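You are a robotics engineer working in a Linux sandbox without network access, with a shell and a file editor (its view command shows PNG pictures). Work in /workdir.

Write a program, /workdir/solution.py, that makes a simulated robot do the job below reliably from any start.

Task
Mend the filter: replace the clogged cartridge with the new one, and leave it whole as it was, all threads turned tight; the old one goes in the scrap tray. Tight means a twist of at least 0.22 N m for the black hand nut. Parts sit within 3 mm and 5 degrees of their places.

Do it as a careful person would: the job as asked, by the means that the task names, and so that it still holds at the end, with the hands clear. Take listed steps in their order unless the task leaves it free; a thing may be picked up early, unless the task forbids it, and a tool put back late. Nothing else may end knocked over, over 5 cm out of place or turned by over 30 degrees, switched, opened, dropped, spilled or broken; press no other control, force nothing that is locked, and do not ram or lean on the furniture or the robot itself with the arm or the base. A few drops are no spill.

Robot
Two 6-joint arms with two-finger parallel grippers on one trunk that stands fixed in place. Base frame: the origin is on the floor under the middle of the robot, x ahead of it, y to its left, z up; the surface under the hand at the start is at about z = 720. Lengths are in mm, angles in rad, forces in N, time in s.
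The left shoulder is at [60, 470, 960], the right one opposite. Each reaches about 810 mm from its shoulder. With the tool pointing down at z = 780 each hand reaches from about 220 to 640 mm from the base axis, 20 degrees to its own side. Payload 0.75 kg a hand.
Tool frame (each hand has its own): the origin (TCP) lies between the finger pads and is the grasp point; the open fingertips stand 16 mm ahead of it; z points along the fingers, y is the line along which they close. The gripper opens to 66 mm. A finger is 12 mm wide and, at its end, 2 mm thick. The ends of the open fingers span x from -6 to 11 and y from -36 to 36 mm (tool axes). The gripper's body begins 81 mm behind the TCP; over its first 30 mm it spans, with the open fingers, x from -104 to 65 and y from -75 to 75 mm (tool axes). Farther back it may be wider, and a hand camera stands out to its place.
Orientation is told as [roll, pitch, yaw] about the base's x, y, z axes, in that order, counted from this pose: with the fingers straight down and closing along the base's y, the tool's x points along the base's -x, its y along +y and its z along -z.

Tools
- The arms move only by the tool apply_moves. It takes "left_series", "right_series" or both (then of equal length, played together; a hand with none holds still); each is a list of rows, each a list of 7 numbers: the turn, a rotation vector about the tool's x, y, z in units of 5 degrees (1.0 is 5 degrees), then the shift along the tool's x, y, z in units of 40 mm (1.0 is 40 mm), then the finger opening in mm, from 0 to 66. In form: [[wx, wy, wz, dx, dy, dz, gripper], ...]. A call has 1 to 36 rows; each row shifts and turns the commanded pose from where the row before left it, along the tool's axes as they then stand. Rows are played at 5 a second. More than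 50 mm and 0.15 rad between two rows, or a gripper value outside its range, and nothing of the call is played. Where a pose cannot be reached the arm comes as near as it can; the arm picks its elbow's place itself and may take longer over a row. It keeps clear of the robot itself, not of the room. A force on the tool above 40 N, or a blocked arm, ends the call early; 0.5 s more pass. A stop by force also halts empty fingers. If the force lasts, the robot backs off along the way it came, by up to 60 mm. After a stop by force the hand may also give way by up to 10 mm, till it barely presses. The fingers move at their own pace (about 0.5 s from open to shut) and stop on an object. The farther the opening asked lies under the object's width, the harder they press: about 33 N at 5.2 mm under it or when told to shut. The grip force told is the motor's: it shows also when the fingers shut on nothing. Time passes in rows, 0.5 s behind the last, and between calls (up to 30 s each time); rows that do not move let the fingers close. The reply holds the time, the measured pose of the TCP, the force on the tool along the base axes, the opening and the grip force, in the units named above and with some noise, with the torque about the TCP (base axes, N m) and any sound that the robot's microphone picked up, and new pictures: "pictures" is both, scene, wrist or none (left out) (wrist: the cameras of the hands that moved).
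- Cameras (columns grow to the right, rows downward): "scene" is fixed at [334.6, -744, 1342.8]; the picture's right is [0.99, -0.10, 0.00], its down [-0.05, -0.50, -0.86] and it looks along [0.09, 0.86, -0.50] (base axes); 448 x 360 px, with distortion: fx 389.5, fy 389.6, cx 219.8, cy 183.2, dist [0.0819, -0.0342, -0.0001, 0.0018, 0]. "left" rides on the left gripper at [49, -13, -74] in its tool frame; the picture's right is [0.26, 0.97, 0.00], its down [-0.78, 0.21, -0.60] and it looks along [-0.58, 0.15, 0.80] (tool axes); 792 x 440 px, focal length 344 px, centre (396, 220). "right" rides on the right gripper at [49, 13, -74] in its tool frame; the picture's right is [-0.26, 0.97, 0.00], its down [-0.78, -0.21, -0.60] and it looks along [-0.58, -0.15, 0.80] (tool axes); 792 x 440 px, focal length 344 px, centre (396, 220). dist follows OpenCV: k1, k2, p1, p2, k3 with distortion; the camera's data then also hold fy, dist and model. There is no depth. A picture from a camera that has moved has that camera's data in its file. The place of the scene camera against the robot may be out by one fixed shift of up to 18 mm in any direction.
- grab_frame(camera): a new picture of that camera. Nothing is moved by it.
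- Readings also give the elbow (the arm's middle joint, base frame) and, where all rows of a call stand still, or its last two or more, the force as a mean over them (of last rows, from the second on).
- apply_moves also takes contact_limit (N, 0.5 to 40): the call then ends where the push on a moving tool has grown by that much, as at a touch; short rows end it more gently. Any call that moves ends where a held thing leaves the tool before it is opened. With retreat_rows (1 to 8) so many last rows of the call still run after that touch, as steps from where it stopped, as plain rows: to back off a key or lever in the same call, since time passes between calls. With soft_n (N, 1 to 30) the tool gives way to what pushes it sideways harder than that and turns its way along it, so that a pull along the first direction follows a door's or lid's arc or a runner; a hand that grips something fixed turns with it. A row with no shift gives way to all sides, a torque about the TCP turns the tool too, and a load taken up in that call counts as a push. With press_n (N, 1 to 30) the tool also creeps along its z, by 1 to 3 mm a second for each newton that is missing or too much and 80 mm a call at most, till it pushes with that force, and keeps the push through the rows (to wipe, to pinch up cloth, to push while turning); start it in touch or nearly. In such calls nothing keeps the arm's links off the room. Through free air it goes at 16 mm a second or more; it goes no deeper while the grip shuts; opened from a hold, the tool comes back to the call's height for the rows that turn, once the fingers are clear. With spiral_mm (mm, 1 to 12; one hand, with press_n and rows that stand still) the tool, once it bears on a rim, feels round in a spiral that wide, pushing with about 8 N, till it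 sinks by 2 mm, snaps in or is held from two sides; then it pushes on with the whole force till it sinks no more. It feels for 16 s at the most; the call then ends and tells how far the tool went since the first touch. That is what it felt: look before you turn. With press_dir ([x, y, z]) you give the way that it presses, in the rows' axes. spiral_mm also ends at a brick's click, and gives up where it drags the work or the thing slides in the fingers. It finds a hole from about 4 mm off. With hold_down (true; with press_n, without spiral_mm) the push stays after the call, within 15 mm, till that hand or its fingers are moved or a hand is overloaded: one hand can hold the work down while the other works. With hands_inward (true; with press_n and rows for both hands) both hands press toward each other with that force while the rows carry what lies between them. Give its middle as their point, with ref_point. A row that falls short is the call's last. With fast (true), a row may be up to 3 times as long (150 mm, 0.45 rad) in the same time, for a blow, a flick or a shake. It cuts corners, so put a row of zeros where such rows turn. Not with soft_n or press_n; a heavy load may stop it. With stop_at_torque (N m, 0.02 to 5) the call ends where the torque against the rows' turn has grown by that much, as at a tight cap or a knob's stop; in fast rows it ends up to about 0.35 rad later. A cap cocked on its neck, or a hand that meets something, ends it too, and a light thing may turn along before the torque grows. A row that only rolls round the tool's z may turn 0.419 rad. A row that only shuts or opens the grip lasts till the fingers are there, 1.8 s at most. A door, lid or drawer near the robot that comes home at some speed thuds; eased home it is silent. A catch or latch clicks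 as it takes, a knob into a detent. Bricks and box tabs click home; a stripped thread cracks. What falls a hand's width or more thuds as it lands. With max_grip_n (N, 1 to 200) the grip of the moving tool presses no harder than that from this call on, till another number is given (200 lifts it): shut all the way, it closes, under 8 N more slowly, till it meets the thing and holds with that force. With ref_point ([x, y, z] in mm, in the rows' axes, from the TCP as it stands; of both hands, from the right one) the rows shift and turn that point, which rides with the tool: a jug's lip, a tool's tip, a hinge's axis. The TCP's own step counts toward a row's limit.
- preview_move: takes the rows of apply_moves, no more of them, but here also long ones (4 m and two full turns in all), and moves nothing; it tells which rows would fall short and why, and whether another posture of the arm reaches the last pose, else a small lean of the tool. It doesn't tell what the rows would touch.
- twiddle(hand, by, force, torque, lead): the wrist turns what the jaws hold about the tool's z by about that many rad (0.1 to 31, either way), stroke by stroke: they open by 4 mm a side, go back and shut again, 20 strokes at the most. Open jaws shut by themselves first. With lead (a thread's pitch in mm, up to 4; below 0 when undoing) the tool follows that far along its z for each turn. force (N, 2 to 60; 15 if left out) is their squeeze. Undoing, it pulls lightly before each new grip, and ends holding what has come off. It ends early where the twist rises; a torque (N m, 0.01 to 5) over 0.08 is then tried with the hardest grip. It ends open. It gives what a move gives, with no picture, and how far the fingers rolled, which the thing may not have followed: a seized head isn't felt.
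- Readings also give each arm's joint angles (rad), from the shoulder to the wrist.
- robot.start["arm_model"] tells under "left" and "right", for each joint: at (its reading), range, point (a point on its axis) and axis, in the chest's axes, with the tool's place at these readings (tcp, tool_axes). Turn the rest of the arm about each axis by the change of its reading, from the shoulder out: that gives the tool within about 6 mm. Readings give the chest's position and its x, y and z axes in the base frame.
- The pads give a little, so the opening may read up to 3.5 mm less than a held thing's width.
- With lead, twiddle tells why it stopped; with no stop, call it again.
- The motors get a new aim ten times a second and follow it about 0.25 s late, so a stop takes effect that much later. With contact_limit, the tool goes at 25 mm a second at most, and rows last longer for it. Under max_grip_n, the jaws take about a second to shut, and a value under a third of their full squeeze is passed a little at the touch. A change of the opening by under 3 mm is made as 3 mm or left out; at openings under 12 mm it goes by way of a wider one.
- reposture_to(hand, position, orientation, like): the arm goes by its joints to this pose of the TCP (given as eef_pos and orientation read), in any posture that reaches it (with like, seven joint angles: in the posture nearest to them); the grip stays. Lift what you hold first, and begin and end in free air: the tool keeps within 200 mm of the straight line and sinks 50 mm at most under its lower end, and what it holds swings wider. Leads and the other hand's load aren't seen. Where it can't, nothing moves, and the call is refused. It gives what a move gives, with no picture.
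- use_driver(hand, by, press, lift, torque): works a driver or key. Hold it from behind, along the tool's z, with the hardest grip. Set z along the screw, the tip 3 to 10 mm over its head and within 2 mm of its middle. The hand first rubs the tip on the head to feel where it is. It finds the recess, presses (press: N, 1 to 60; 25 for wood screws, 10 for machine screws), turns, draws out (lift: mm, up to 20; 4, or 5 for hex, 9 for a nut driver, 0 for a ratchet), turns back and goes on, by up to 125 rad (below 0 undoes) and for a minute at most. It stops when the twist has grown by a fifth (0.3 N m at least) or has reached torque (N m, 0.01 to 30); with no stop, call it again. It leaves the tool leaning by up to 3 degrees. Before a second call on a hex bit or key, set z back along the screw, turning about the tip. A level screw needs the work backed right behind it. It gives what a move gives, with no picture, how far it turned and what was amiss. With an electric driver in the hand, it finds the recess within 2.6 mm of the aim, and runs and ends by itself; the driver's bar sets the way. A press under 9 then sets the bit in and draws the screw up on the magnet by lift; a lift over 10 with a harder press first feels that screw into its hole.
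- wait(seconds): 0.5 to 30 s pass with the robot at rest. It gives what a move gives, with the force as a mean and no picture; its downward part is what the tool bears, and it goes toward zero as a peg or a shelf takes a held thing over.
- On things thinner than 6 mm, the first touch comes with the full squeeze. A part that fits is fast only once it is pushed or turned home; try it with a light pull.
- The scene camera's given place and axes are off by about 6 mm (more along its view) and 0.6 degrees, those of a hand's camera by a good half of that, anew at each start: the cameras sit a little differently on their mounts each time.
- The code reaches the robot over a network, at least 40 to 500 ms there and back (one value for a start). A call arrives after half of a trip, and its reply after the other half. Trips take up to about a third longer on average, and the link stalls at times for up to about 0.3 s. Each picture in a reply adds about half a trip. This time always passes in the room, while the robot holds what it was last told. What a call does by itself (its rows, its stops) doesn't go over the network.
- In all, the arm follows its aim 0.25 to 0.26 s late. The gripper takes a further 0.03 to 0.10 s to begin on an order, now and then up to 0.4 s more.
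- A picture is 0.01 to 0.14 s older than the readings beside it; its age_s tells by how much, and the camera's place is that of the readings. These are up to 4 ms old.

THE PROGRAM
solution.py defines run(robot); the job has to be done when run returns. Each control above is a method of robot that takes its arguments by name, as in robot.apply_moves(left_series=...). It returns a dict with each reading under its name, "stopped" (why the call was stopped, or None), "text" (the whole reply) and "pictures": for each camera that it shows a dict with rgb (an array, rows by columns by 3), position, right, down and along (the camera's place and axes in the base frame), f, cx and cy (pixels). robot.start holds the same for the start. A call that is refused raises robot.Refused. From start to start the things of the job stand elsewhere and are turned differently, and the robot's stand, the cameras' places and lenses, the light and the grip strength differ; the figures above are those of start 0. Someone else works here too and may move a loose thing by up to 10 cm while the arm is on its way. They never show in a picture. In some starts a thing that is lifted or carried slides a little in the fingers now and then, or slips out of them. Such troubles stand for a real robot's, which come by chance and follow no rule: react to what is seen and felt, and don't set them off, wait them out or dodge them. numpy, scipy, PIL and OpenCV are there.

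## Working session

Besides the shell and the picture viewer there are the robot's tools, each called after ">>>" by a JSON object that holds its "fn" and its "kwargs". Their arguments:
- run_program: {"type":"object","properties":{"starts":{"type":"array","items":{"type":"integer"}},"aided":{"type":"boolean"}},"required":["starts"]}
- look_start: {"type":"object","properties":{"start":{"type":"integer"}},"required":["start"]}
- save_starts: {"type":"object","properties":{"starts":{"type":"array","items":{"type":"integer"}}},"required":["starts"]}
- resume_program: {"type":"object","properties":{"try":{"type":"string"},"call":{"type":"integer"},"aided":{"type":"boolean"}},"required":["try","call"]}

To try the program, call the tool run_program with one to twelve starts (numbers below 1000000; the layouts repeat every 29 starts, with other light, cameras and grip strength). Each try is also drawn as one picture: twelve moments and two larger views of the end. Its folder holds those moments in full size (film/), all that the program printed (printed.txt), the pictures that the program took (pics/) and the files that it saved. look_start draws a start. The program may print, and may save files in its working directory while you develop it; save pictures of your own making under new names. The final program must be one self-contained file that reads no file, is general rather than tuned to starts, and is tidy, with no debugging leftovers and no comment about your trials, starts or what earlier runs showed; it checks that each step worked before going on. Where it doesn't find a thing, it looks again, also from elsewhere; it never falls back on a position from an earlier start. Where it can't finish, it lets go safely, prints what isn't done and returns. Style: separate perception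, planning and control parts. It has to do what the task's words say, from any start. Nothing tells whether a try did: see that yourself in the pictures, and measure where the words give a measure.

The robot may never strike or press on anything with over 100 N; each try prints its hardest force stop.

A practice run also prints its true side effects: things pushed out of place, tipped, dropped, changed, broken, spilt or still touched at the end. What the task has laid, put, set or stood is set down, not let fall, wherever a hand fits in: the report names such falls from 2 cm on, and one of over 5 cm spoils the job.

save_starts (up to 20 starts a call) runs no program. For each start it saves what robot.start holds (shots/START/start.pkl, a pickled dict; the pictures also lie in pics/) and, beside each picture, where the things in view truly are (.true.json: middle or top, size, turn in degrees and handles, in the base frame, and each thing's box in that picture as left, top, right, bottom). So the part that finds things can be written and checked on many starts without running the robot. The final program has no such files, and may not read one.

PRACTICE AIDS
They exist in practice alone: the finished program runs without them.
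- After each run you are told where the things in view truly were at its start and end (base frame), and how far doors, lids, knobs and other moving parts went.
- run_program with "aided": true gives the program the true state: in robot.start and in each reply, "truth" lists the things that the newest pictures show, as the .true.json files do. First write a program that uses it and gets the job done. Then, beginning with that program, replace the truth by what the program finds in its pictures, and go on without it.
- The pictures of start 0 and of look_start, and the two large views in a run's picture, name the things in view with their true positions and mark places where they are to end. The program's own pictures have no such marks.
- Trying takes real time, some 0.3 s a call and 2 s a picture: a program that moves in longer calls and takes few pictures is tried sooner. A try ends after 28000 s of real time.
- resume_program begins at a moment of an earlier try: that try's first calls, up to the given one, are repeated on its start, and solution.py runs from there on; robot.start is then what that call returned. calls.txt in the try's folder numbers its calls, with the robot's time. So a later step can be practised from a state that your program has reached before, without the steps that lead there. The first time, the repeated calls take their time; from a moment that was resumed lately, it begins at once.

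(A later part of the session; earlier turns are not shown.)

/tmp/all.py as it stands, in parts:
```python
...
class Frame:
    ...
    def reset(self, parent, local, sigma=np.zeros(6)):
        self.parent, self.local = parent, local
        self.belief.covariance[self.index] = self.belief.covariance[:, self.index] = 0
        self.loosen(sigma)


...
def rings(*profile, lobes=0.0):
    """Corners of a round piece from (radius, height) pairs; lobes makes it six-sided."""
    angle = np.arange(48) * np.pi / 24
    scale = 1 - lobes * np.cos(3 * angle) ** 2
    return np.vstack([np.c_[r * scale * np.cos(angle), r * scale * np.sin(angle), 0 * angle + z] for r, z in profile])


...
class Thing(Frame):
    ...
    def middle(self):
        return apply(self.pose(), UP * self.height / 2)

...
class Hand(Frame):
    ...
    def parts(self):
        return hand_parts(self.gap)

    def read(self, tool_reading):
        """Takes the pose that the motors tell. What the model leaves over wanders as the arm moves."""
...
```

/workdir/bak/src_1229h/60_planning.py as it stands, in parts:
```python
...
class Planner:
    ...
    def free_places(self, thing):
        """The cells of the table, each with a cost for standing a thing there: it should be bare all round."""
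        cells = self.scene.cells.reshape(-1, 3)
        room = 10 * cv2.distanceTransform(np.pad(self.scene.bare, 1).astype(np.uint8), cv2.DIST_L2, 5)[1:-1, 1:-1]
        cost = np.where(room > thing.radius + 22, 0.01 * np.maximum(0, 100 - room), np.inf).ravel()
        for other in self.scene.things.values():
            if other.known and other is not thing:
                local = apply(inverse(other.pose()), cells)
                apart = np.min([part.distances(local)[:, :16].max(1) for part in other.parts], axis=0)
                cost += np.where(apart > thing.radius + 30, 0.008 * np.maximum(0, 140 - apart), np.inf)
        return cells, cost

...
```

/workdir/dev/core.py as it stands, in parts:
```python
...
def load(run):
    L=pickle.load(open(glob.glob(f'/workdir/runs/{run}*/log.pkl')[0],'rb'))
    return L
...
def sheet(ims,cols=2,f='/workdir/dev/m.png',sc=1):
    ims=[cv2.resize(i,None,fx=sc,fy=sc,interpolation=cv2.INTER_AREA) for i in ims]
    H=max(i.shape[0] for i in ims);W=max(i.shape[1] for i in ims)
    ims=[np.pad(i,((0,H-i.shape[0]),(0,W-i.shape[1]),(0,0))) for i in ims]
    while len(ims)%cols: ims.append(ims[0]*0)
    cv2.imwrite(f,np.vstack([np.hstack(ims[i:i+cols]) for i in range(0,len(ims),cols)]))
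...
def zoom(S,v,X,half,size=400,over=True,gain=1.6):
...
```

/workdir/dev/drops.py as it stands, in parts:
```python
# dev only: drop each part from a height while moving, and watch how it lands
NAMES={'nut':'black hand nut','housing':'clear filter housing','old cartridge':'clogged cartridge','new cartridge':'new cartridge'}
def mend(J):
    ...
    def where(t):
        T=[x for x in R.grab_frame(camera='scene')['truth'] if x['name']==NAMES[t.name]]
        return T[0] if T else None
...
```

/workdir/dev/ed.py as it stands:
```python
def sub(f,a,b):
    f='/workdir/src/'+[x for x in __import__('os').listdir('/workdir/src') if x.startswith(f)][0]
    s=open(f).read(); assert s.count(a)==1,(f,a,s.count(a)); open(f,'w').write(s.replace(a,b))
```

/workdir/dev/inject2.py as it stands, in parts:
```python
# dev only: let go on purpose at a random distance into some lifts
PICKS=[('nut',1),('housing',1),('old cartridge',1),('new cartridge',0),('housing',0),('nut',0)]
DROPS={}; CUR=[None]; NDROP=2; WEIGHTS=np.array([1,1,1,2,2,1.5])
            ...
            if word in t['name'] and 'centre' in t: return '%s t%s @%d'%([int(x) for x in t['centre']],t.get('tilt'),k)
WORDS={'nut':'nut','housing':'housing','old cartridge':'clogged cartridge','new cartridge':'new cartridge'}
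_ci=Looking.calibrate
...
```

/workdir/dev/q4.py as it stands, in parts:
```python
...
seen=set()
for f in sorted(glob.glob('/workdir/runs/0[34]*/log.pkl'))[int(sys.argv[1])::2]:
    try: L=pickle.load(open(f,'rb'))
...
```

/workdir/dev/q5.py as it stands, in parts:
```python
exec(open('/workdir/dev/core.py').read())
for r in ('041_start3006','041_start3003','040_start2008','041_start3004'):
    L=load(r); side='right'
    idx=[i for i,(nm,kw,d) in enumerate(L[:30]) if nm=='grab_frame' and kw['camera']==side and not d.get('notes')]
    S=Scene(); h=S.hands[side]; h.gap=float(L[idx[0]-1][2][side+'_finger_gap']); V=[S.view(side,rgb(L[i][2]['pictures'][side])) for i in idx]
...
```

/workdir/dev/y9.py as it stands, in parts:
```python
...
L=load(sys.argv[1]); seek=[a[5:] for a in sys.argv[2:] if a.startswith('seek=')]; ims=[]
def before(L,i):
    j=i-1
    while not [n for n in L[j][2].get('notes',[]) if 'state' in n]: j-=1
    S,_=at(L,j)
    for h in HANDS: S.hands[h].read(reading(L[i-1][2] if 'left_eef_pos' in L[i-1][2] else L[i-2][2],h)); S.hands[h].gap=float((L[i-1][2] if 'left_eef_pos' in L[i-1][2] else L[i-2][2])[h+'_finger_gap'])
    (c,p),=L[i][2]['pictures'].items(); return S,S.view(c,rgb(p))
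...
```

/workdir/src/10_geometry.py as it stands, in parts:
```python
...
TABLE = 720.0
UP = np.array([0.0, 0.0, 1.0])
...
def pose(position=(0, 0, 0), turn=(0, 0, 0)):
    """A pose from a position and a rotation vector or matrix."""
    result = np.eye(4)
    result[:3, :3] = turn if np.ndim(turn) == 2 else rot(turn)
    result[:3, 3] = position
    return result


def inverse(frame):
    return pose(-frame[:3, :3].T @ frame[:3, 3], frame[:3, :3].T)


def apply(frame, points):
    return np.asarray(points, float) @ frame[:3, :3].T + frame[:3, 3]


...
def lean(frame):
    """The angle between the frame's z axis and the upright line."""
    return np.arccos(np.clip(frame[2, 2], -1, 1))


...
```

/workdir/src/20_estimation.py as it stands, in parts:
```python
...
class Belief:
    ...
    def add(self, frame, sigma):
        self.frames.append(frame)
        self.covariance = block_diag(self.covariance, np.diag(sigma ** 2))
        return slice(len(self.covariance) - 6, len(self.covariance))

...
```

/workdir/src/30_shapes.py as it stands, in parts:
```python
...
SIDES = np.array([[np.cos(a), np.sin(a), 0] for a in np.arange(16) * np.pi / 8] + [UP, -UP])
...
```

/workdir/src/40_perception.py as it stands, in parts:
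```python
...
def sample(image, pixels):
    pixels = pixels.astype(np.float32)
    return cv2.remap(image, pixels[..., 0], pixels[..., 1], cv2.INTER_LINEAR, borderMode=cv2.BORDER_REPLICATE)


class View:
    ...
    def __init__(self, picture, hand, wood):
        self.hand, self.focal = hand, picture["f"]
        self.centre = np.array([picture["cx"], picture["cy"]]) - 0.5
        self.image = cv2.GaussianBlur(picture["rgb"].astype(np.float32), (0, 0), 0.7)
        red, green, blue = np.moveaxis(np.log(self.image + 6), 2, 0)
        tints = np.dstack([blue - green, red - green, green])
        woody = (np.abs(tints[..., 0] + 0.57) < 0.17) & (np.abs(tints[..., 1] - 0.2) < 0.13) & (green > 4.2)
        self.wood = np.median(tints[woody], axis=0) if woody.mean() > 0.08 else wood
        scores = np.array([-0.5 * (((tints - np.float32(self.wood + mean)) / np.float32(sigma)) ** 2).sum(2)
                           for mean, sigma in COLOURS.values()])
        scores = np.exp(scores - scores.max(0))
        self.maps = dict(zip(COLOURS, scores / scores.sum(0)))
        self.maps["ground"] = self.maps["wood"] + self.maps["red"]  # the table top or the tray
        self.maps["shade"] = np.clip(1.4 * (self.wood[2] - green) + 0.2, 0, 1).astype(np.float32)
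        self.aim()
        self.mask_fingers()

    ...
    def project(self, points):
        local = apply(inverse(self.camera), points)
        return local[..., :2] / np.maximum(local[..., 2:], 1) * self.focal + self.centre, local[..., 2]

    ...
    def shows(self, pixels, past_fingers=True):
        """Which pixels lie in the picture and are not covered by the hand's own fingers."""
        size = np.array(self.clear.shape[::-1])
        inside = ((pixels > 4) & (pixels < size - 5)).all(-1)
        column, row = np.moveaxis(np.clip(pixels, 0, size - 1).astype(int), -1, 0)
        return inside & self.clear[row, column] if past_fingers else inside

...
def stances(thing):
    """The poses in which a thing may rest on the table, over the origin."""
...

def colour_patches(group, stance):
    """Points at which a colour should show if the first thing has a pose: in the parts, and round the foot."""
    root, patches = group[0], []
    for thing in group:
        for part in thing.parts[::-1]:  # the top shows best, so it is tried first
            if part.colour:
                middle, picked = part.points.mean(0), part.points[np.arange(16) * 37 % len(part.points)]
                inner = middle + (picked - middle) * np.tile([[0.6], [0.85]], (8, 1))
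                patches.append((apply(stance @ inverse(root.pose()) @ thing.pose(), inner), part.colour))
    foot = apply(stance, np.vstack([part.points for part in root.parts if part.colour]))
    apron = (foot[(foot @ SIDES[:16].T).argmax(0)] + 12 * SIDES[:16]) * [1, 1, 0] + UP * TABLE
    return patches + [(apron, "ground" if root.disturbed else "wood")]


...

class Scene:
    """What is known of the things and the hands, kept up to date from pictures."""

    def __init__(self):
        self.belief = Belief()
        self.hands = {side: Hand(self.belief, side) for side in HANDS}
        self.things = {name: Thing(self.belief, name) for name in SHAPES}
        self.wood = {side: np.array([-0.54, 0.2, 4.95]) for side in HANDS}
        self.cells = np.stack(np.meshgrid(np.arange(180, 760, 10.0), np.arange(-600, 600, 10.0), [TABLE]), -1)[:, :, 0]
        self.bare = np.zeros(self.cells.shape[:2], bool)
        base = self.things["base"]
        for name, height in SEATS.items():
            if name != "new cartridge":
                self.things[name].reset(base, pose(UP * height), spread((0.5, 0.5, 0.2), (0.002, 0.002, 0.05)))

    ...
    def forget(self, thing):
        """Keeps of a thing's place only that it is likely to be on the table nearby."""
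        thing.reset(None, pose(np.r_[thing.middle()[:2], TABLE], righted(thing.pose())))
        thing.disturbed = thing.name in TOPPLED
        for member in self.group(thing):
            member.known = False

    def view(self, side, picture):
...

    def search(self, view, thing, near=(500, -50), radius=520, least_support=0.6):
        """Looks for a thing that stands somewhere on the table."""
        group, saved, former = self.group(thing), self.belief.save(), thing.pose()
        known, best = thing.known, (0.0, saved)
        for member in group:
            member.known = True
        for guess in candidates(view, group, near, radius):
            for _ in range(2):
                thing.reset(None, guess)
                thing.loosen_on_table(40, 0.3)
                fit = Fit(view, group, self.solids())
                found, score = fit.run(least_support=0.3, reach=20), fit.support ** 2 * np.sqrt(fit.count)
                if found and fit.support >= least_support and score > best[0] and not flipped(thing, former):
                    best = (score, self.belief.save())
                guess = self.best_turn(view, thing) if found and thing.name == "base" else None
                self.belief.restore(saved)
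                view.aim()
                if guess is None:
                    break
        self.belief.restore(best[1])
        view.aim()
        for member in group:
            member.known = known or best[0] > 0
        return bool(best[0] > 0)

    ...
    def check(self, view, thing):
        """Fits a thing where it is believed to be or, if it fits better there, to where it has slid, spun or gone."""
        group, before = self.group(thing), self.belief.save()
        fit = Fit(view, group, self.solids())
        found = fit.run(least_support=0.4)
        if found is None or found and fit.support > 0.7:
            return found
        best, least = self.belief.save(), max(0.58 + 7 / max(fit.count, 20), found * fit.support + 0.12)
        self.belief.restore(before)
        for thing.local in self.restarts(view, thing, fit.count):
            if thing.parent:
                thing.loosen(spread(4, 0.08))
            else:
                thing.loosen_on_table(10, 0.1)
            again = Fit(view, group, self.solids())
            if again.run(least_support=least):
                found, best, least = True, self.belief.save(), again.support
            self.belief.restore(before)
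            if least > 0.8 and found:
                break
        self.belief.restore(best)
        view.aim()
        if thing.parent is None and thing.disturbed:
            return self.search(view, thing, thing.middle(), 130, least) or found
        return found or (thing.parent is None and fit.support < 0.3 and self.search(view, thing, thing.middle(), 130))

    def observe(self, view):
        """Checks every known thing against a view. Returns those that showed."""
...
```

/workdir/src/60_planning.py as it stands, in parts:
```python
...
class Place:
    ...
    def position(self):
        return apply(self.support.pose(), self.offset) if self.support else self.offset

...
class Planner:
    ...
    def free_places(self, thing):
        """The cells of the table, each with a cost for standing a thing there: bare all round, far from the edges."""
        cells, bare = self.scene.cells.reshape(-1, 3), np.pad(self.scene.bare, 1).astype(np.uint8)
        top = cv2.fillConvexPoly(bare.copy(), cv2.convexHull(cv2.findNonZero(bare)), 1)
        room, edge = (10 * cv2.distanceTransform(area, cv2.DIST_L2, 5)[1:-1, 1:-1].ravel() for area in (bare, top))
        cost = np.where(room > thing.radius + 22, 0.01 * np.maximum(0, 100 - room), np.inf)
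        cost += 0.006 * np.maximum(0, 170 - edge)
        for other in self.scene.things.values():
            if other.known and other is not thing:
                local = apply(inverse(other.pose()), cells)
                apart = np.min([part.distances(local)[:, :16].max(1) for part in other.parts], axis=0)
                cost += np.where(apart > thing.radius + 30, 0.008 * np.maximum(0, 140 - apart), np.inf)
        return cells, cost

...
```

View /workdir/dev/m.png

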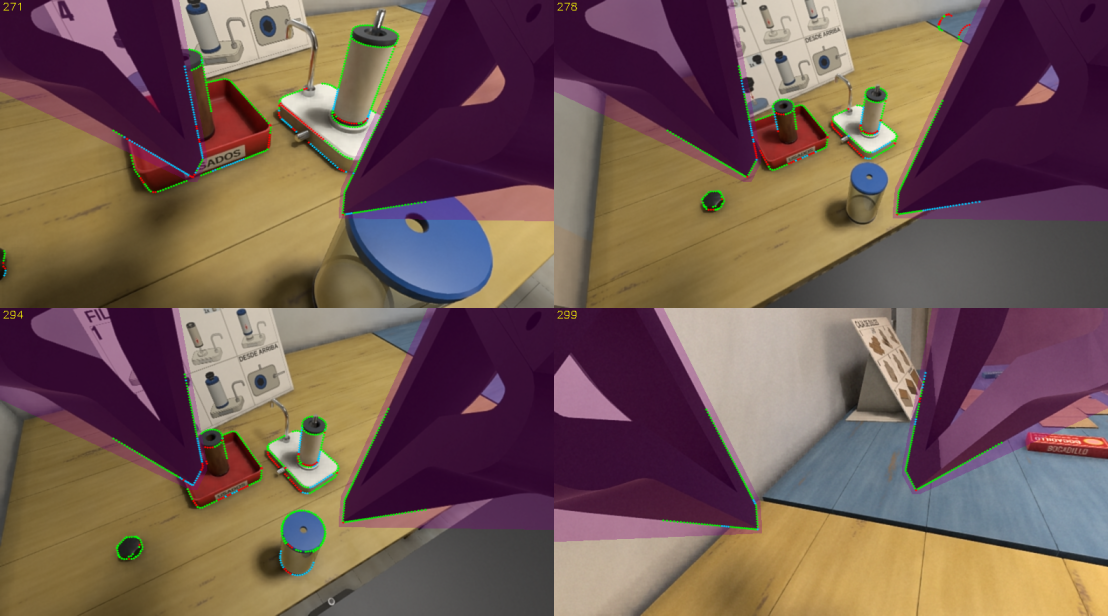

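```bash
cd /workdir && export OMP_NUM_THREADS=1 && cat > dev/q6.py <<'E'
# collect (run, look, name, truth) for loose things on the table in aided runs
exec(open('/workdir/dev/core.py').read())
N={'black hand nut':'nut','clear filter housing':'housing','clogged cartridge':'old cartridge','new cartridge':'new cartridge'}
cases=[]; names=set()
for f in sorted(glob.glob('/workdir/runs/0[34]*/log.pkl')):
    try: L=pickle.load(open(f,'rb'))
    except Exception: continue
    run=f.split('/')[3]; last={}
    for i,(nm,kw,d) in enumerate(L):
        if nm=='grab_frame' and d.get('truth') and d.get('notes') and i>30 and any('state' in n for k in range(i) for n in L[k][2].get('notes',[])):
            st=[n['state'] for n in d['notes'] if 'state' in n][-1]; S=Scene()
            for t in d['truth']:
                names.add(t['name'])
                n=[v for k,v in N.items() if k in t['name']]
                if n and 'centre' in t and t['centre'][2]<785 and st['frames'][S.belief.frames.index(S.things[n[0]])][0] is None:
                    cases.append((run,i,n[0],t['centre'],t.get('tilt'),t))
print(names,len(cases)); print(cases[0])
import collections; print(collections.Counter((c[2],c[4]>30) for c in cases))
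pickle.dump(cases,open('/workdir/dev/cases.pkl','wb'))
E
python3 dev/q6.py
```

```text
{'scrap tray', 'clear filter housing', 'leaflet', 'black hand nut', 'guava paste bar', 'clogged cartridge', 'new cartridge', 'filter scrap', 'water filter base'} 3016
('032_start1022', 31, 'new cartridge', [539.0, -143.0, 770.0], 0, {'name': 'new cartridge', 'centre': [539.0, -143.0, 770.0], 'size': [44.0, 44.0, 100.0], 'yaw': 178.0, 'tilt': 0, 'foot_top_z': [720.0, 820.0]})
Counter({('nut', False): 1040, ('new cartridge', False): 961, ('housing', False): 626, ('old cartridge', False): 168, ('nut', True): 86, ('housing', True): 67, ('new cartridge', True): 51, ('old cartridge', True): 17})
```

```bash
cd /workdir && export OMP_NUM_THREADS=1 && cat > dev/q7.py <<'E'
# search test: q7.py PART NPARTS [name filter]
exec(open('/workdir/dev/y9.py').read().split("L=load(")[0]); 
exec('def before'+open('/workdir/dev/y9.py').read().split('def before')[1].split('for i in [int')[0])
import collections
cases=pickle.load(open('/workdir/dev/cases.pkl','rb')); rng=np.random.default_rng(0); pick=[]
for key,n in ((('housing',False),50),(('housing',True),45),(('nut',False),15),(('nut',True),25),(('new cartridge',False),15),(('new cartridge',True),25),(('old cartridge',True),12)):
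    c=[x for x in cases if (x[2],x[4]>30)==key]; pick+=[(c[k],rng.normal(0,50,2)) for k in rng.choice(len(c),n,False)]
pick+=[(c,np.array([50.,47])) for c in cases if c[0]=='041_start3009' and c[2]=='housing' and 270<c[1]<300]
pick=sorted([p for p in pick if len(sys.argv)<4 or sys.argv[3] in p[0][2]],key=lambda p:p[0][:2])[int(sys.argv[1])::int(sys.argv[2])]; cur=None
for (run,i,name,c,tilt,T),off in pick:
    if run!=cur: L=load(run); cur=run
    S,v=before(L,i); t=S.things[name]
    j=i
    while not [n for n in L[j][2].get('notes',[]) if 'state' in n]: j-=1
    st=[n['state'] for n in L[j][2]['notes'] if 'state' in n][-1]
    if st['bare'].shape==S.bare.shape: S.bare=st['bare'].copy()
    else: k=(S.bare.shape[0]-st['bare'].shape[0])//2; S.bare[k:k+st['bare'].shape[0],:st['bare'].shape[1]]=st['bare']
    t.reset(None,pose(np.r_[np.array(c[:2])+off,TABLE])); S.forget(t); S.observe(v)
    px=v.project(np.array(c))[0]; vis=bool(v.shows(px)); t0=time.time(); ok=S.search(v,t); e=np.linalg.norm(t.middle()-c)
    print('hit' if ok and e<20 else 'FALSE' if ok else 'miss' if vis else 'hidden',name[:3],'top' if tilt>30 else 'up',run,i,'lean %.0f/%d'%(np.degrees(lean(t.pose())),tilt) if ok else '',t.middle().round() if ok and e>=20 else '',c,'%.0fs'%(time.time()-t0),flush=True)
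E
cat > dev/q7.sh <<'E'
cd /workdir; export OMP_NUM_THREADS=1
python3 dev/q7.py 0 2 "${2:-}" > /tmp/q7_$1_a.txt & python3 dev/q7.py 1 2 "${2:-}" > /tmp/q7_$1_b.txt; wait; cat /tmp/q7_$1_?.txt > /tmp/q7_$1.txt; cut -d' ' -f1-3 /tmp/q7_$1.txt | sort -k2,3 -k1,1 | uniq -c
E
time bash dev/q7.sh old
```

```text
      5 hidden hou top
     31 hit hou top
      9 miss hou top
      8 FALSE hou up
     36 hidden hou up
      5 hit hou up
     10 miss hou up
     21 hit new top
      4 miss new top
      8 hidden new up
      7 hit new up
      1 FALSE nut top
     12 hidden nut top
     11 hit nut top
      1 miss nut top
      3 FALSE nut up
      5 hidden nut up
      5 hit nut up
      2 miss nut up
      5 hit old top
      7 miss old top
real	8m58.725s
user	17m27.545s
sys	0m2.945s
```

```bash
cd /workdir && export OMP_NUM_THREADS=1 && grep -E 'FALSE|miss' /tmp/q7_old.txt | sort -k2,3 | cut -c1-130; cat > dev/q8.py <<'E'
# view cases: q8.py name run:look ...
exec(open('/workdir/dev/y9.py').read().split("L=load(")[0]); 
exec('def before'+open('/workdir/dev/y9.py').read().split('def before')[1].split('for i in [int')[0])
cases=pickle.load(open('/workdir/dev/cases.pkl','rb')); ims=[]
for a in sys.argv[1:]:
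    name,run,i=a.split(':')[:3]; i=int(i); c=[x for x in cases if run in x[0] and x[1]==i and x[2].startswith(name)][0]
    S,v=before(load(c[0]),i); X=np.array(c[3]) if a.count(':')<3 else np.array(eval(a.split(':')[3]),float)
    im=zoom(S,v,X,110,240,False,1.5); cv2.putText(im,a[:20],(3,14),0,.45,(0,255,255),1); ims.append(im)
sheet(ims,cols=5)
E
python3 dev/q8.py $(grep -E '^miss' /tmp/q7_old.txt | sort -k2,3 | awk '{print $2":"$4":"$5}' | sed 's/_start/_start/')
```

```text
miss hou top 039_start1036 31   [382.0, 365.0, 750.0] 0s
miss hou top 041_start3007 171   [437.0, 155.0, 750.0] 1s
miss hou top 041_start3007 174   [437.0, 155.0, 750.0] 1s
miss hou top 041_start3007 208   [437.0, 155.0, 750.0] 0s
miss hou top 041_start3007 219   [437.0, 155.0, 750.0] 0s
miss hou top 041_start3007 236   [437.0, 155.0, 750.0] 0s
miss hou top 041_start3007 243   [437.0, 155.0, 750.0] 0s
miss hou top 041_start3007 269   [437.0, 155.0, 750.0] 1s
miss hou top 041_start3007 300   [439.0, 118.0, 750.0] 1s
FALSE hou up 032_start1022 216 lean 90/0 [ 771. -615.  751.] [351.0, 382.0, 779.0] 5s
FALSE hou up 032_start1025 450 lean 89/0 [685. 415. 750.] [538.0, 379.0, 779.0] 1s
FALSE hou up 041_start3001 208 lean 92/0 [ 408. -466.  747.] [407.0, -437.0, 779.0] 6s
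FALSE hou up 041_start3003 310 lean 87/0 [399. 206. 752.] [352.0, 221.0, 779.0] 4s
FALSE hou up 041_start3003 317 lean 87/0 [398. 205. 752.] [352.0, 221.0, 779.0] 4s
FALSE hou up 041_start3005 301 lean 90/0 [ 289. -468.  750.] [413.0, 439.0, 779.0] 7s
FALSE hou up 041_start3009 278 lean 91/0 [ 759. -568.  749.] [269.0, 184.0, 779.0] 10s
FALSE hou up 041_start3009 294 lean 90/0 [ 763. -567.  750.] [269.0, 184.0, 779.0] 8s
miss hou up 032_start1022 243   [351.0, 382.0, 779.0] 12s
miss hou up 032_start1025 304   [538.0, 379.0, 779.0] 4s
miss hou up 041_start3004 190   [518.0, -271.0, 779.0] 1s
miss hou up 041_start3004 285   [518.0, -271.0, 779.0] 11s
miss hou up 041_start3006 179   [537.0, -395.0, 779.0] 8s
miss hou up 041_start3006 271   [537.0, -395.0, 779.0] 4s
miss hou up 041_start3006 282   [537.0, -395.0, 779.0] 10s
miss hou up 041_start3007 344   [535.0, 328.0, 779.0] 0s
miss hou up 041_start3008 254   [420.0, 435.0, 779.0] 0s
miss hou up 041_start3009 271   [269.0, 184.0, 779.0] 7s
miss new top 037_start1036 44   [421.0, -238.0, 742.0] 7s
miss new top 041_start3002 287   [419.0, -129.0, 770.0] 13s
miss new top 041_start3002 294   [419.0, -129.0, 770.0] 11s
miss new top 041_start3005 278   [419.0, -211.0, 770.0] 3s
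FALSE nut top 033_start10 161 lean 0/180 [935.  32. 733.] [344.0, 336.0, 733.0] 10s
miss nut top 033_start8 172   [398.0, -302.0, 733.0] 3s
FALSE nut up 032_start1022 373 lean 89/0 [901. -44. 738.] [299.0, 222.0, 733.0] 12s
FALSE nut up 032_start1022 429 lean 57/0 [ 875. -578.  735.] [299.0, 222.0, 733.0] 12s
FALSE nut up 041_start3009 328 lean 58/0 [ 884. -569.  735.] [412.0, 432.0, 733.0] 23s
miss nut up 041_start3001 135   [484.0, -377.0, 733.0] 3s
miss nut up 041_start3003 140   [422.0, 381.0, 733.0] 6s
miss old top 041_start3008 207   [561.0, 498.0, 742.0] 0s
miss old top 041_start3008 215   [561.0, 498.0, 742.0] 0s
miss old top 041_start3008 240   [561.0, 498.0, 742.0] 0s
miss old top 041_start3008 264   [558.0, 497.0, 742.0] 0s
miss old top 041_start3008 267   [558.0, 497.0, 742.0] 0s
miss old top 041_start3008 270   [558.0, 497.0, 742.0] 0s
miss old top 041_start3008 273   [558.0, 497.0, 742.0] 0s
```

View /workdir/dev/m.png

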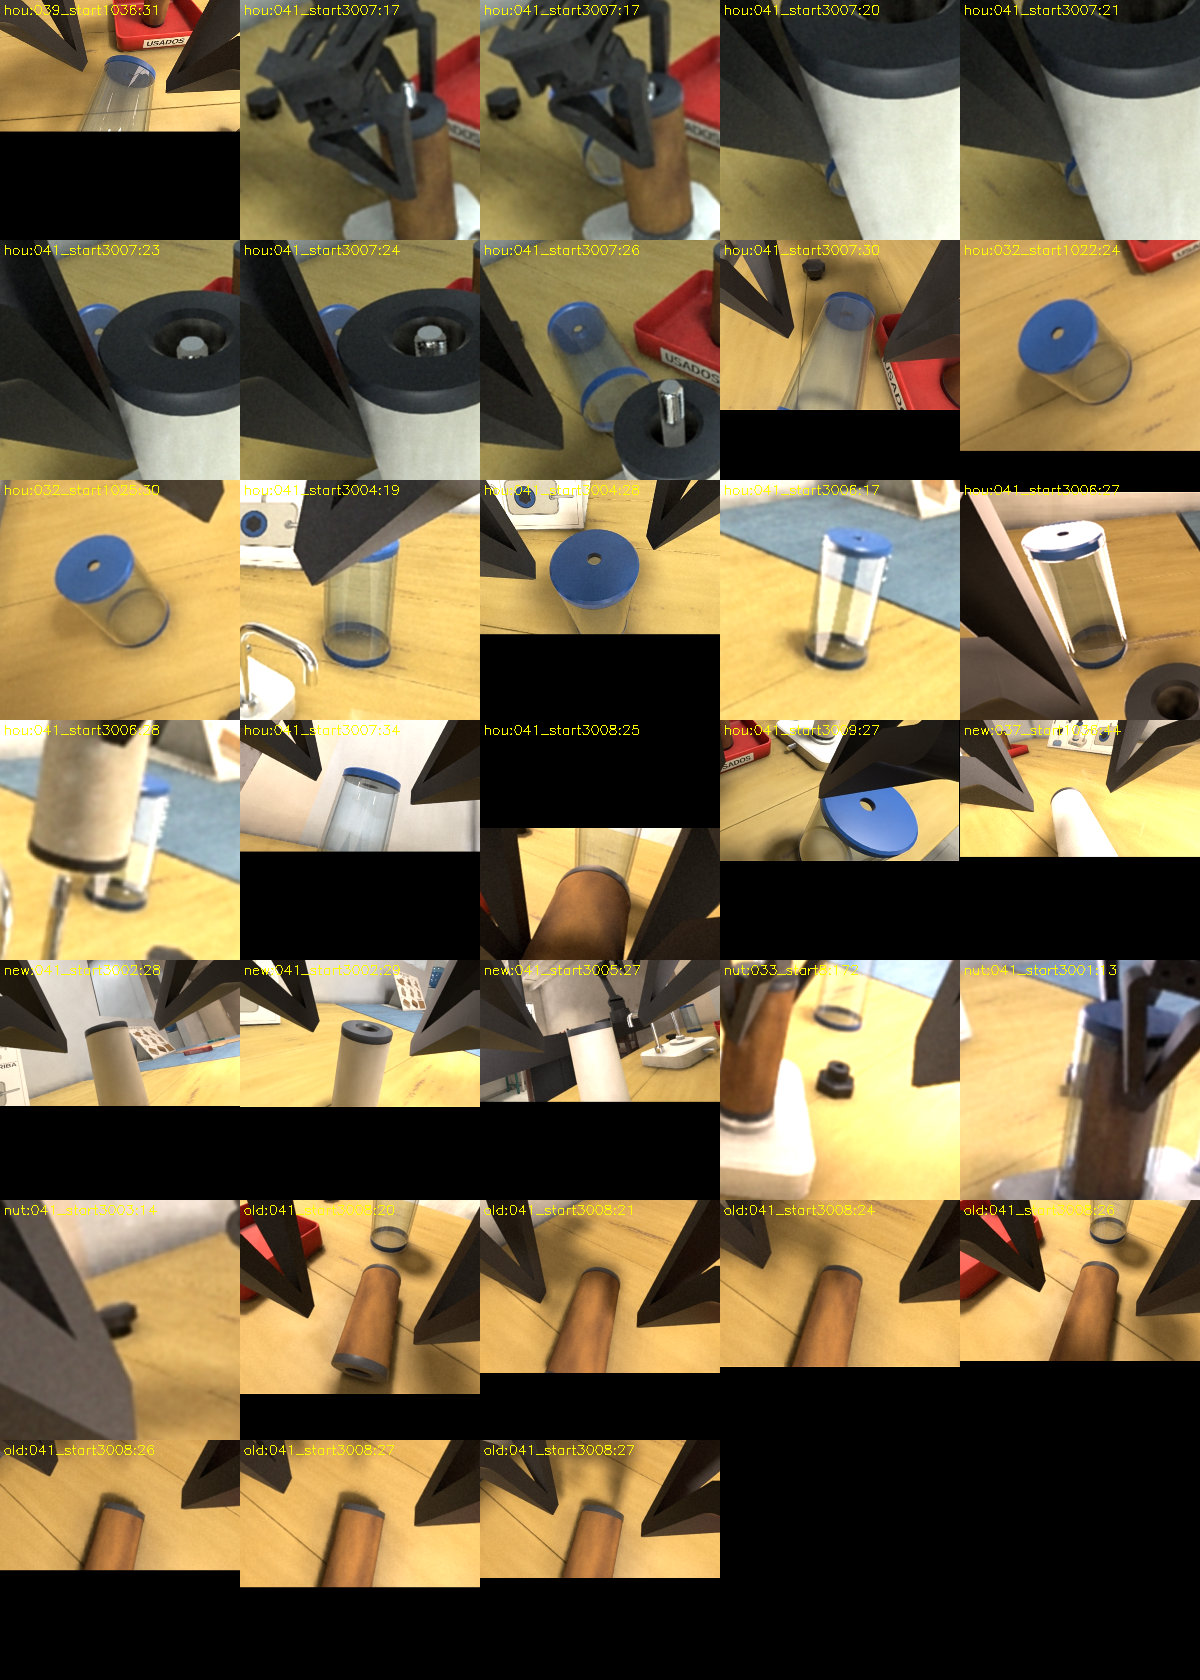

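```bash
cd /workdir && export OMP_NUM_THREADS=1 && cp -r src bak/src_1229k && cat > /tmp/e.py <<'E'
exec(open('/workdir/dev/ed.py').read())
sub('40','''        self.maps["ground"] = self.maps["wood"] + self.maps["red"]  # the table top or the tray
''','''        self.maps["ground"] = self.maps["wood"] + self.maps["red"]  # the table top or the tray
        self.maps["clear"] = 1 - self.maps["blue"]
        self.maps["ring"] = cv2.dilate(self.maps["blue"] + self.maps["dark"], np.ones((5, 5), np.uint8))
''')
s=open('/workdir/src/40_perception.py').read()
a=s.index('def colour_patches'); b=s.index('class Scene')
sub('40',s[a:b],'''def colour_spots(thing):
    """Points of a thing, each set with the colour that shows there. The top shows best, so it comes first."""
    if thing.name == "housing":
        return [(rings((16, 116), (24, 116))[::6], "blue"), (rings((12, 45), (12, 65))[::6], "clear"),
                (rings((28, 4))[::3], "ring")]
    spots = []
    for part in thing.parts[::-1]:
        if part.colour:
            middle, picked = part.points.mean(0), part.points[np.arange(16) * 37 % len(part.points)]
            spots.append((middle + (picked - middle) * np.tile([[0.6], [0.85]], (8, 1)), part.colour))
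    return spots


def colour_patches(group, stance):
    """Points at which a colour should show if the first thing has a pose: in the things, and round the foot."""
    root = group[0]
    patches = [(apply(stance @ inverse(root.pose()) @ thing.pose(), points), colour)
               for thing in group for points, colour in colour_spots(thing)]
    foot = apply(stance, np.vstack([part.points for part in root.parts if part.colour]))
    apron = (foot[(foot @ SIDES[:16].T).argmax(0)] + 12 * SIDES[:16]) * [1, 1, 0] + UP * TABLE
    return patches + [(apron, "ground" if root.disturbed else "wood")]


def candidates(view, group, grid, count=4):
    """The poses, on a grid over the table, at which the picture best has the colours of a thing and its load."""
    root, turns = group[0], stances(group[0])
    grid = grid[view.shows(view.project(grid + UP * (TABLE + 20))[0])]
    scores = np.zeros((len(turns), len(grid)))
    for score, turn in zip(scores, turns):
        alive = np.arange(len(grid))
        for points, colour in colour_patches(group, turn):
            if len(alive):
                pixels = view.project(grid[alive, None] + points)[0]
                seen = view.shows(pixels)
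                match = (sample(view.maps[colour], pixels) * seen).sum(1) / np.maximum(seen.sum(1), 1)
                score[alive] += seen.mean(1) * np.log((0.1 + match) / 0.4)
                alive = alive[score[alive] > -1.0]
    result, remote = [], np.linalg.norm(grid[:, :2] - root.middle()[:2], axis=1) / 400 * root.position().any()
    for _ in range(count if scores.size else 0):
        best = scores.max(0)
        around = np.linalg.norm(grid - grid[np.where(best > 0.6, best - remote, -9).argmax()], axis=1) < 25
        nearby = scores[:, around]
        # Colours hardly tell how a small thing lies, so for one that may have toppled every stance gets its try.
        for k in np.argsort(-nearby.max(1))[:None if root.disturbed else 1]:
            if nearby[k].max() > max(0.6, nearby.max() - 1.2):
                result.append(pose(grid[around][nearby[k].argmax()]) @ turns[k])
        scores[:, around] = 0
    return result


''')
sub('40','''    def search(self, view, thing, near=(500, -50), radius=520, least_support=0.6):
        """Looks for a thing that stands somewhere on the table."""
''','''    def table_top(self):
        """The cells that the table covers, as far as it has been seen."""
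        top = self.bare.astype(np.uint8)
        return cv2.fillConvexPoly(top, cv2.convexHull(cv2.findNonZero(top)), 1) if top.any() else top

    def search_grid(self, thing, radius):
        """Where to seek a thing: round its last place, and on the table if that has been seen."""
        grid = np.stack(np.meshgrid(np.arange(200, 1000, 7.0), np.arange(-620, 620, 7.0), [0.0]), -1).reshape(-1, 3)
        if thing.position().any():
            grid = grid[np.linalg.norm(grid[:, :2] - thing.middle()[:2], axis=1) < radius]
            top = cv2.dilate(self.table_top(), np.ones((5, 5), np.uint8))
            grid = grid[sample(top, (grid[None, :, :2] - self.cells[0, 0, :2]) / 10)[0] > 0]
        return grid

    def search(self, view, thing, radius=600, least_support=0.6):
        """Looks for a thing that stands or lies somewhere on the table."""
''')
sub('40','candidates(view, group, near, radius):','candidates(view, group, self.search_grid(thing, radius)):')
sub('40','self.search(view, thing, thing.middle(), 130, least)','self.search(view, thing, 150, least)')
sub('40','self.search(view, thing, thing.middle(), 130))','self.search(view, thing, 150))')
sub('60','''        cells, bare = self.scene.cells.reshape(-1, 3), np.pad(self.scene.bare, 1).astype(np.uint8)
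        top = cv2.fillConvexPoly(bare.copy(), cv2.convexHull(cv2.findNonZero(bare)), 1)
        room, edge = (10 * cv2.distanceTransform(area, cv2.DIST_L2, 5)[1:-1, 1:-1].ravel() for area in (bare, top))
''','''        cells = self.scene.cells.reshape(-1, 3)
        room, edge = (10 * cv2.distanceTransform(np.pad(area, 1).astype(np.uint8), cv2.DIST_L2, 5)[1:-1, 1:-1].ravel()
                      for area in (self.scene.bare, self.scene.table_top()))
''')
E
python3 /tmp/e.py; grep -n "scene.search(" src/*.py dev/fake*.py; time bash dev/q7.sh new;  grep -E 'FALSE' /tmp/q7_new.txt | sort -k2,3 | cut -c1-130
```

```text
src/70_job.py:46:            if not thing.known and (self.scene.search_rod(view, thing) or self.scene.search(view, thing)):
     14 hidden hou up
      5 hit hou up
      1 hit new top
      2 hit new up
      3 FALSE nut top
      5 hidden nut top
      1 hit nut top
      3 hidden nut up
FALSE nut top 033_start10 134 lean 90/180 [788. -18. 739.] [344.0, 336.0, 733.0] 7s
FALSE nut top 033_start10 161 lean 91/180 [524. 524. 740.] [344.0, 336.0, 733.0] 15s
FALSE nut top 033_start10 225 lean 90/180 [797. -10. 737.] [344.0, 336.0, 733.0] 8sTraceback (most recent call last):
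  File "/workdir/dev/q7.py", line 19, in <module>
    px=v.project(np.array(c))[0]; vis=bool(v.shows(px)); t0=time.time(); ok=S.search(v,t); e=np.linalg.norm(t.middle()-c)
                                                                            ~~~~~~~~^^^^^
  File "/workdir/src/40_perception.py", line 370, in search
    for guess in candidates(view, group, self.search_grid(thing, radius)):
                                         ~~~~~~~~~~~~~~~~^^^^^^^^^^^^^^^
  File "/workdir/src/40_perception.py", line 361, in search_grid
    grid = grid[sample(top, (grid[None, :, :2] - self.cells[0, 0, :2]) / 10)[0] > 0]
                ~~~~~~^^^^^^^^^^^^^^^^^^^^^^^^^^^^^^^^^^^^^^^^^^^^^^^^^^^^^^
  File "/workdir/src/40_perception.py", line 9, in sample
    return cv2.remap(image, pixels[..., 0], pixels[..., 1], cv2.INTER_LINEAR, borderMode=cv2.BORDER_REPLICATE)
           ~~~~~~~~~^^^^^^^^^^^^^^^^^^^^^^^^^^^^^^^^^^^^^^^^^^^^^^^^^^^^^^^^^^^^^^^^^^^^^^^^^^^^^^^^^^^^^^^^^^
cv2.error: OpenCV(4.12.0) /io/opencv/modules/imgproc/src/imgwarp.cpp:1703: error: (-215:Assertion failed) !_map1.empty() in function 'remap'

Traceback (most recent call last):
  File "/workdir/dev/q7.py", line 19, in <module>
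    px=v.project(np.array(c))[0]; vis=bool(v.shows(px)); t0=time.time(); ok=S.search(v,t); e=np.linalg.norm(t.middle()-c)
                                                                            ~~~~~~~~^^^^^
  File "/workdir/src/40_perception.py", line 370, in search
    for guess in candidates(view, group, self.search_grid(thing, radius)):
                                         ~~~~~~~~~~~~~~~~^^^^^^^^^^^^^^^
  File "/workdir/src/40_perception.py", line 361, in search_grid
    grid = grid[sample(top, (grid[None, :, :2] - self.cells[0, 0, :2]) / 10)[0] > 0]
                ~~~~~~^^^^^^^^^^^^^^^^^^^^^^^^^^^^^^^^^^^^^^^^^^^^^^^^^^^^^^
  File "/workdir/src/40_perception.py", line 9, in sample
    return cv2.remap(image, pixels[..., 0], pixels[..., 1], cv2.INTER_LINEAR, borderMode=cv2.BORDER_REPLICATE)
           ~~~~~~~~~^^^^^^^^^^^^^^^^^^^^^^^^^^^^^^^^^^^^^^^^^^^^^^^^^^^^^^^^^^^^^^^^^^^^^^^^^^^^^^^^^^^^^^^^^^
cv2.error: OpenCV(4.12.0) /io/opencv/modules/imgproc/src/imgwarp.cpp:1703: error: (-215:Assertion failed) !_map1.empty() in function 'remap'


real	1m45.094s
user	3m9.208s
sys	0m1.171s
```

```bash
cd /workdir && export OMP_NUM_THREADS=1 && cat > /tmp/e.py <<'E'
exec(open('/workdir/dev/ed.py').read())
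sub('40','''            grid = grid[np.linalg.norm(grid[:, :2] - thing.middle()[:2], axis=1) < radius]
            top = cv2.dilate(self.table_top(), np.ones((5, 5), np.uint8))
            grid = grid[sample(top, (grid[None, :, :2] - self.cells[0, 0, :2]) / 10)[0] > 0]
''','''            top = cv2.dilate(self.table_top(), np.ones((5, 5), np.uint8))
            on_top = sample(top, (grid[None, :, :2] - self.cells[0, 0, :2]) / 10)[0] > 0
            grid = grid[on_top & (np.linalg.norm(grid[:, :2] - thing.middle()[:2], axis=1) < radius)]
''')
E
python3 /tmp/e.py;  time bash dev/q7.sh new;  grep -E 'FALSE' /tmp/q7_new.txt | sort -k2,3 | cut -c1-130
```

```text
      2 FALSE hou top
      5 hidden hou top
     32 hit hou top
      6 miss hou top
      3 FALSE hou up
     38 hidden hou up
     13 hit hou up
      5 miss hou up
     24 hit new top
      1 miss new top
      8 hidden new up
      7 hit new up
      4 FALSE nut top
      9 hidden nut top
     12 hit nut top
      1 FALSE nut up
      7 hidden nut up
      6 hit nut up
      1 miss nut up
     12 hit old top
FALSE hou top 041_start3002 388 lean 91/90 [560. 480. 748.] [448.0, 477.0, 750.0] 4s
FALSE hou top 041_start3007 269 lean 90/90 [423.  65. 750.] [437.0, 155.0, 750.0] 2s
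FALSE hou up 041_start3003 310 lean 88/0 [399. 205. 752.] [352.0, 221.0, 779.0] 5s
FALSE hou up 041_start3003 317 lean 88/0 [402. 202. 750.] [352.0, 221.0, 779.0] 5s
FALSE hou up 041_start3008 179 lean 88/0 [502. 534. 751.] [420.0, 435.0, 779.0] 2s
FALSE nut top 033_start10 134 lean 90/180 [788. -18. 739.] [344.0, 336.0, 733.0] 6s
FALSE nut top 033_start10 161 lean 91/180 [524. 524. 740.] [344.0, 336.0, 733.0] 12s
FALSE nut top 033_start10 225 lean 90/180 [797. -10. 737.] [344.0, 336.0, 733.0] 8s
FALSE nut top 033_start8 210 lean 88/180 [728.  18. 738.] [398.0, -302.0, 733.0] 5s
FALSE nut up 038_start1036 391 lean 58/0 [757. 177. 735.] [355.0, 242.0, 733.0] 8s
real	7m37.285s
user	14m53.890s
sys	0m2.356s
```

```bash
cd /workdir && export OMP_NUM_THREADS=1 && cat >> dev/q7.py <<'E'
E
sed -i 's|^    print(.hit. if ok|    if "VIEW" in __import__("os").environ: IMS.append(zoom(S,v,t.middle() if ok else c,120,300,True,1.4)); sheet(IMS,cols=4); print(sorted(FITS,key=lambda f:-float(f.split()[-2]))[:4]); FITS.clear()\n&|; s|^pick=sorted|IMS=[]\nif "VIEW" in __import__("os").environ: pick=[p for p in pick if "%s:%d"%(p[0][0],p[0][1]) in __import__("os").environ["VIEW"].split()]\n&|' dev/q7.py; VIEW="$(grep -E 'FALSE' /tmp/q7_new.txt | awk '{print $4":"$5}' | tr '\n' ' ') $(grep -E '^miss hou up|^miss new|^miss nut' /tmp/q7_new.txt | awk '{print $4":"$5}' | tr '\n' ' ')" python3 dev/q7.py 0 1 | cut -c1-150
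```

```text
['base 288 0.91 0.4', 'new 90 0.86 0.7', 'tray 109 0.69 0.7', 'tray NO 109 0.69 0.2']
FALSE nut top 033_start10 134 lean 90/180 [788. -18. 739.] [344.0, 336.0, 733.0] 7s
['base 265 0.84 0.9', 'nut NO 14 0.64 0.8', 'nut 20 0.61 1.1', 'nut NO 19 0.53 0.3']
FALSE nut top 033_start10 161 lean 91/180 [524. 524. 740.] [344.0, 336.0, 733.0] 12s
['tray 56 0.89 0.4', 'nut NO 17 0.71 0.4', 'nut 20 0.70 0.8', 'nut NO 18 0.67 0.6']
FALSE nut top 033_start10 225 lean 90/180 [797. -10. 737.] [344.0, 336.0, 733.0] 7s
['new 261 0.86 0.2', 'nut 38 0.76 1.2', 'nut 36 0.76 0.2', 'nut 32 0.73 0.5']
FALSE nut top 033_start8 210 lean 88/180 [728.  18. 738.] [398.0, -302.0, 733.0] 5s
['hous 165 0.64 1.1', 'nut 36 0.63 1.2', 'nut 53 0.61 0.4', 'nut 35 0.61 0.9']
FALSE nut up 038_start1036 391 lean 58/0 [757. 177. 735.] [355.0, 242.0, 733.0] 10s
['tray 116 0.92 1.5', 'new 45 0.79 0.2', 'base 162 0.64 0.4', 'base NO 161 0.64 0.4']
miss nut up 041_start3001 135   [484.0, -377.0, 733.0] 2s
['new 124 0.51 1.5', 'new 124 0.49 2.1', 'new 140 0.48 1.1', 'new 141 0.48 1.9']
miss new top 041_start3002 287   [419.0, -129.0, 770.0] 10s
['hous 109 0.93 2.4', 'hous 68 0.86 1.0', 'hous 107 0.83 1.0', 'hous 70 0.83 0.7']
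FALSE hou top 041_start3002 388 lean 91/90 [560. 480. 748.] [448.0, 477.0, 750.0] 7s
['base 129 0.80 0.3', 'new 82 0.80 0.3', 'hous 68 0.75 1.3', 'hous 52 0.75 0.7']
FALSE hou up 041_start3003 310 lean 88/0 [399. 205. 752.] [352.0, 221.0, 779.0] 7s
['new 73 0.92 0.2', 'base 118 0.82 0.4', 'hous 53 0.75 0.7', 'hous 52 0.75 0.7']
FALSE hou up 041_start3003 317 lean 88/0 [402. 202. 750.] [352.0, 221.0, 779.0] 7s
['hous 77 0.38 0.5', 'hous 138 0.37 3.4', 'hous NO 48 0.29 1.8', 'hous NO 47 0.28 1.3']
miss hou up 041_start3004 285   [518.0, -271.0, 779.0] 9s
['nut 84 0.78 0.6', 'new 243 0.76 0.5', 'nut NO 79 0.37 3.2', 'hous NO 37 0.26 0.7']
miss hou up 041_start3006 271   [537.0, -395.0, 779.0] 4s
['base 87 1.00 0.7', 'tray 28 0.96 0.5', 'hous NO 19 0.74 0.2', 'hous 20 0.70 0.3']
FALSE hou top 041_start3007 269 lean 90/90 [423.  65. 750.] [437.0, 155.0, 750.0] 3s
['hous NO 54 0.06 0.1', 'hous NO 45 0.05 0.1', 'hous NO 46 0.05 0.1', 'hous NO 49 0.05 0.1']
miss hou up 041_start3007 344   [535.0, 328.0, 779.0] 1s
['nut 43 0.97 0.7', 'hous NO 12 0.92 0.9', 'base 41 0.89 0.3', 'hous 31 0.74 1.2']
FALSE hou up 041_start3008 179 lean 88/0 [502. 534. 751.] [420.0, 435.0, 779.0] 3s
['nut 43 0.96 0.5', 'hous 48 0.91 0.7', 'base 145 0.86 0.3', 'old 88 0.78 0.5']
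hit old top 041_start3008 179 lean 91/90  [469.0, 185.0, 742.0] 2s
['tray 49 0.80 0.3', 'old NO 283 0.71 0.1', 'old 280 0.70 0.6', 'tray 49 0.43 1.3']
miss hou up 041_start3008 254   [420.0, 435.0, 779.0] 2s
['nut 44 0.98 0.5', 'tray 97 0.80 0.7', 'base 181 0.75 0.4', 'hous 74 0.45 1.0']
miss hou up 041_start3009 294   [269.0, 184.0, 779.0] 3s
```

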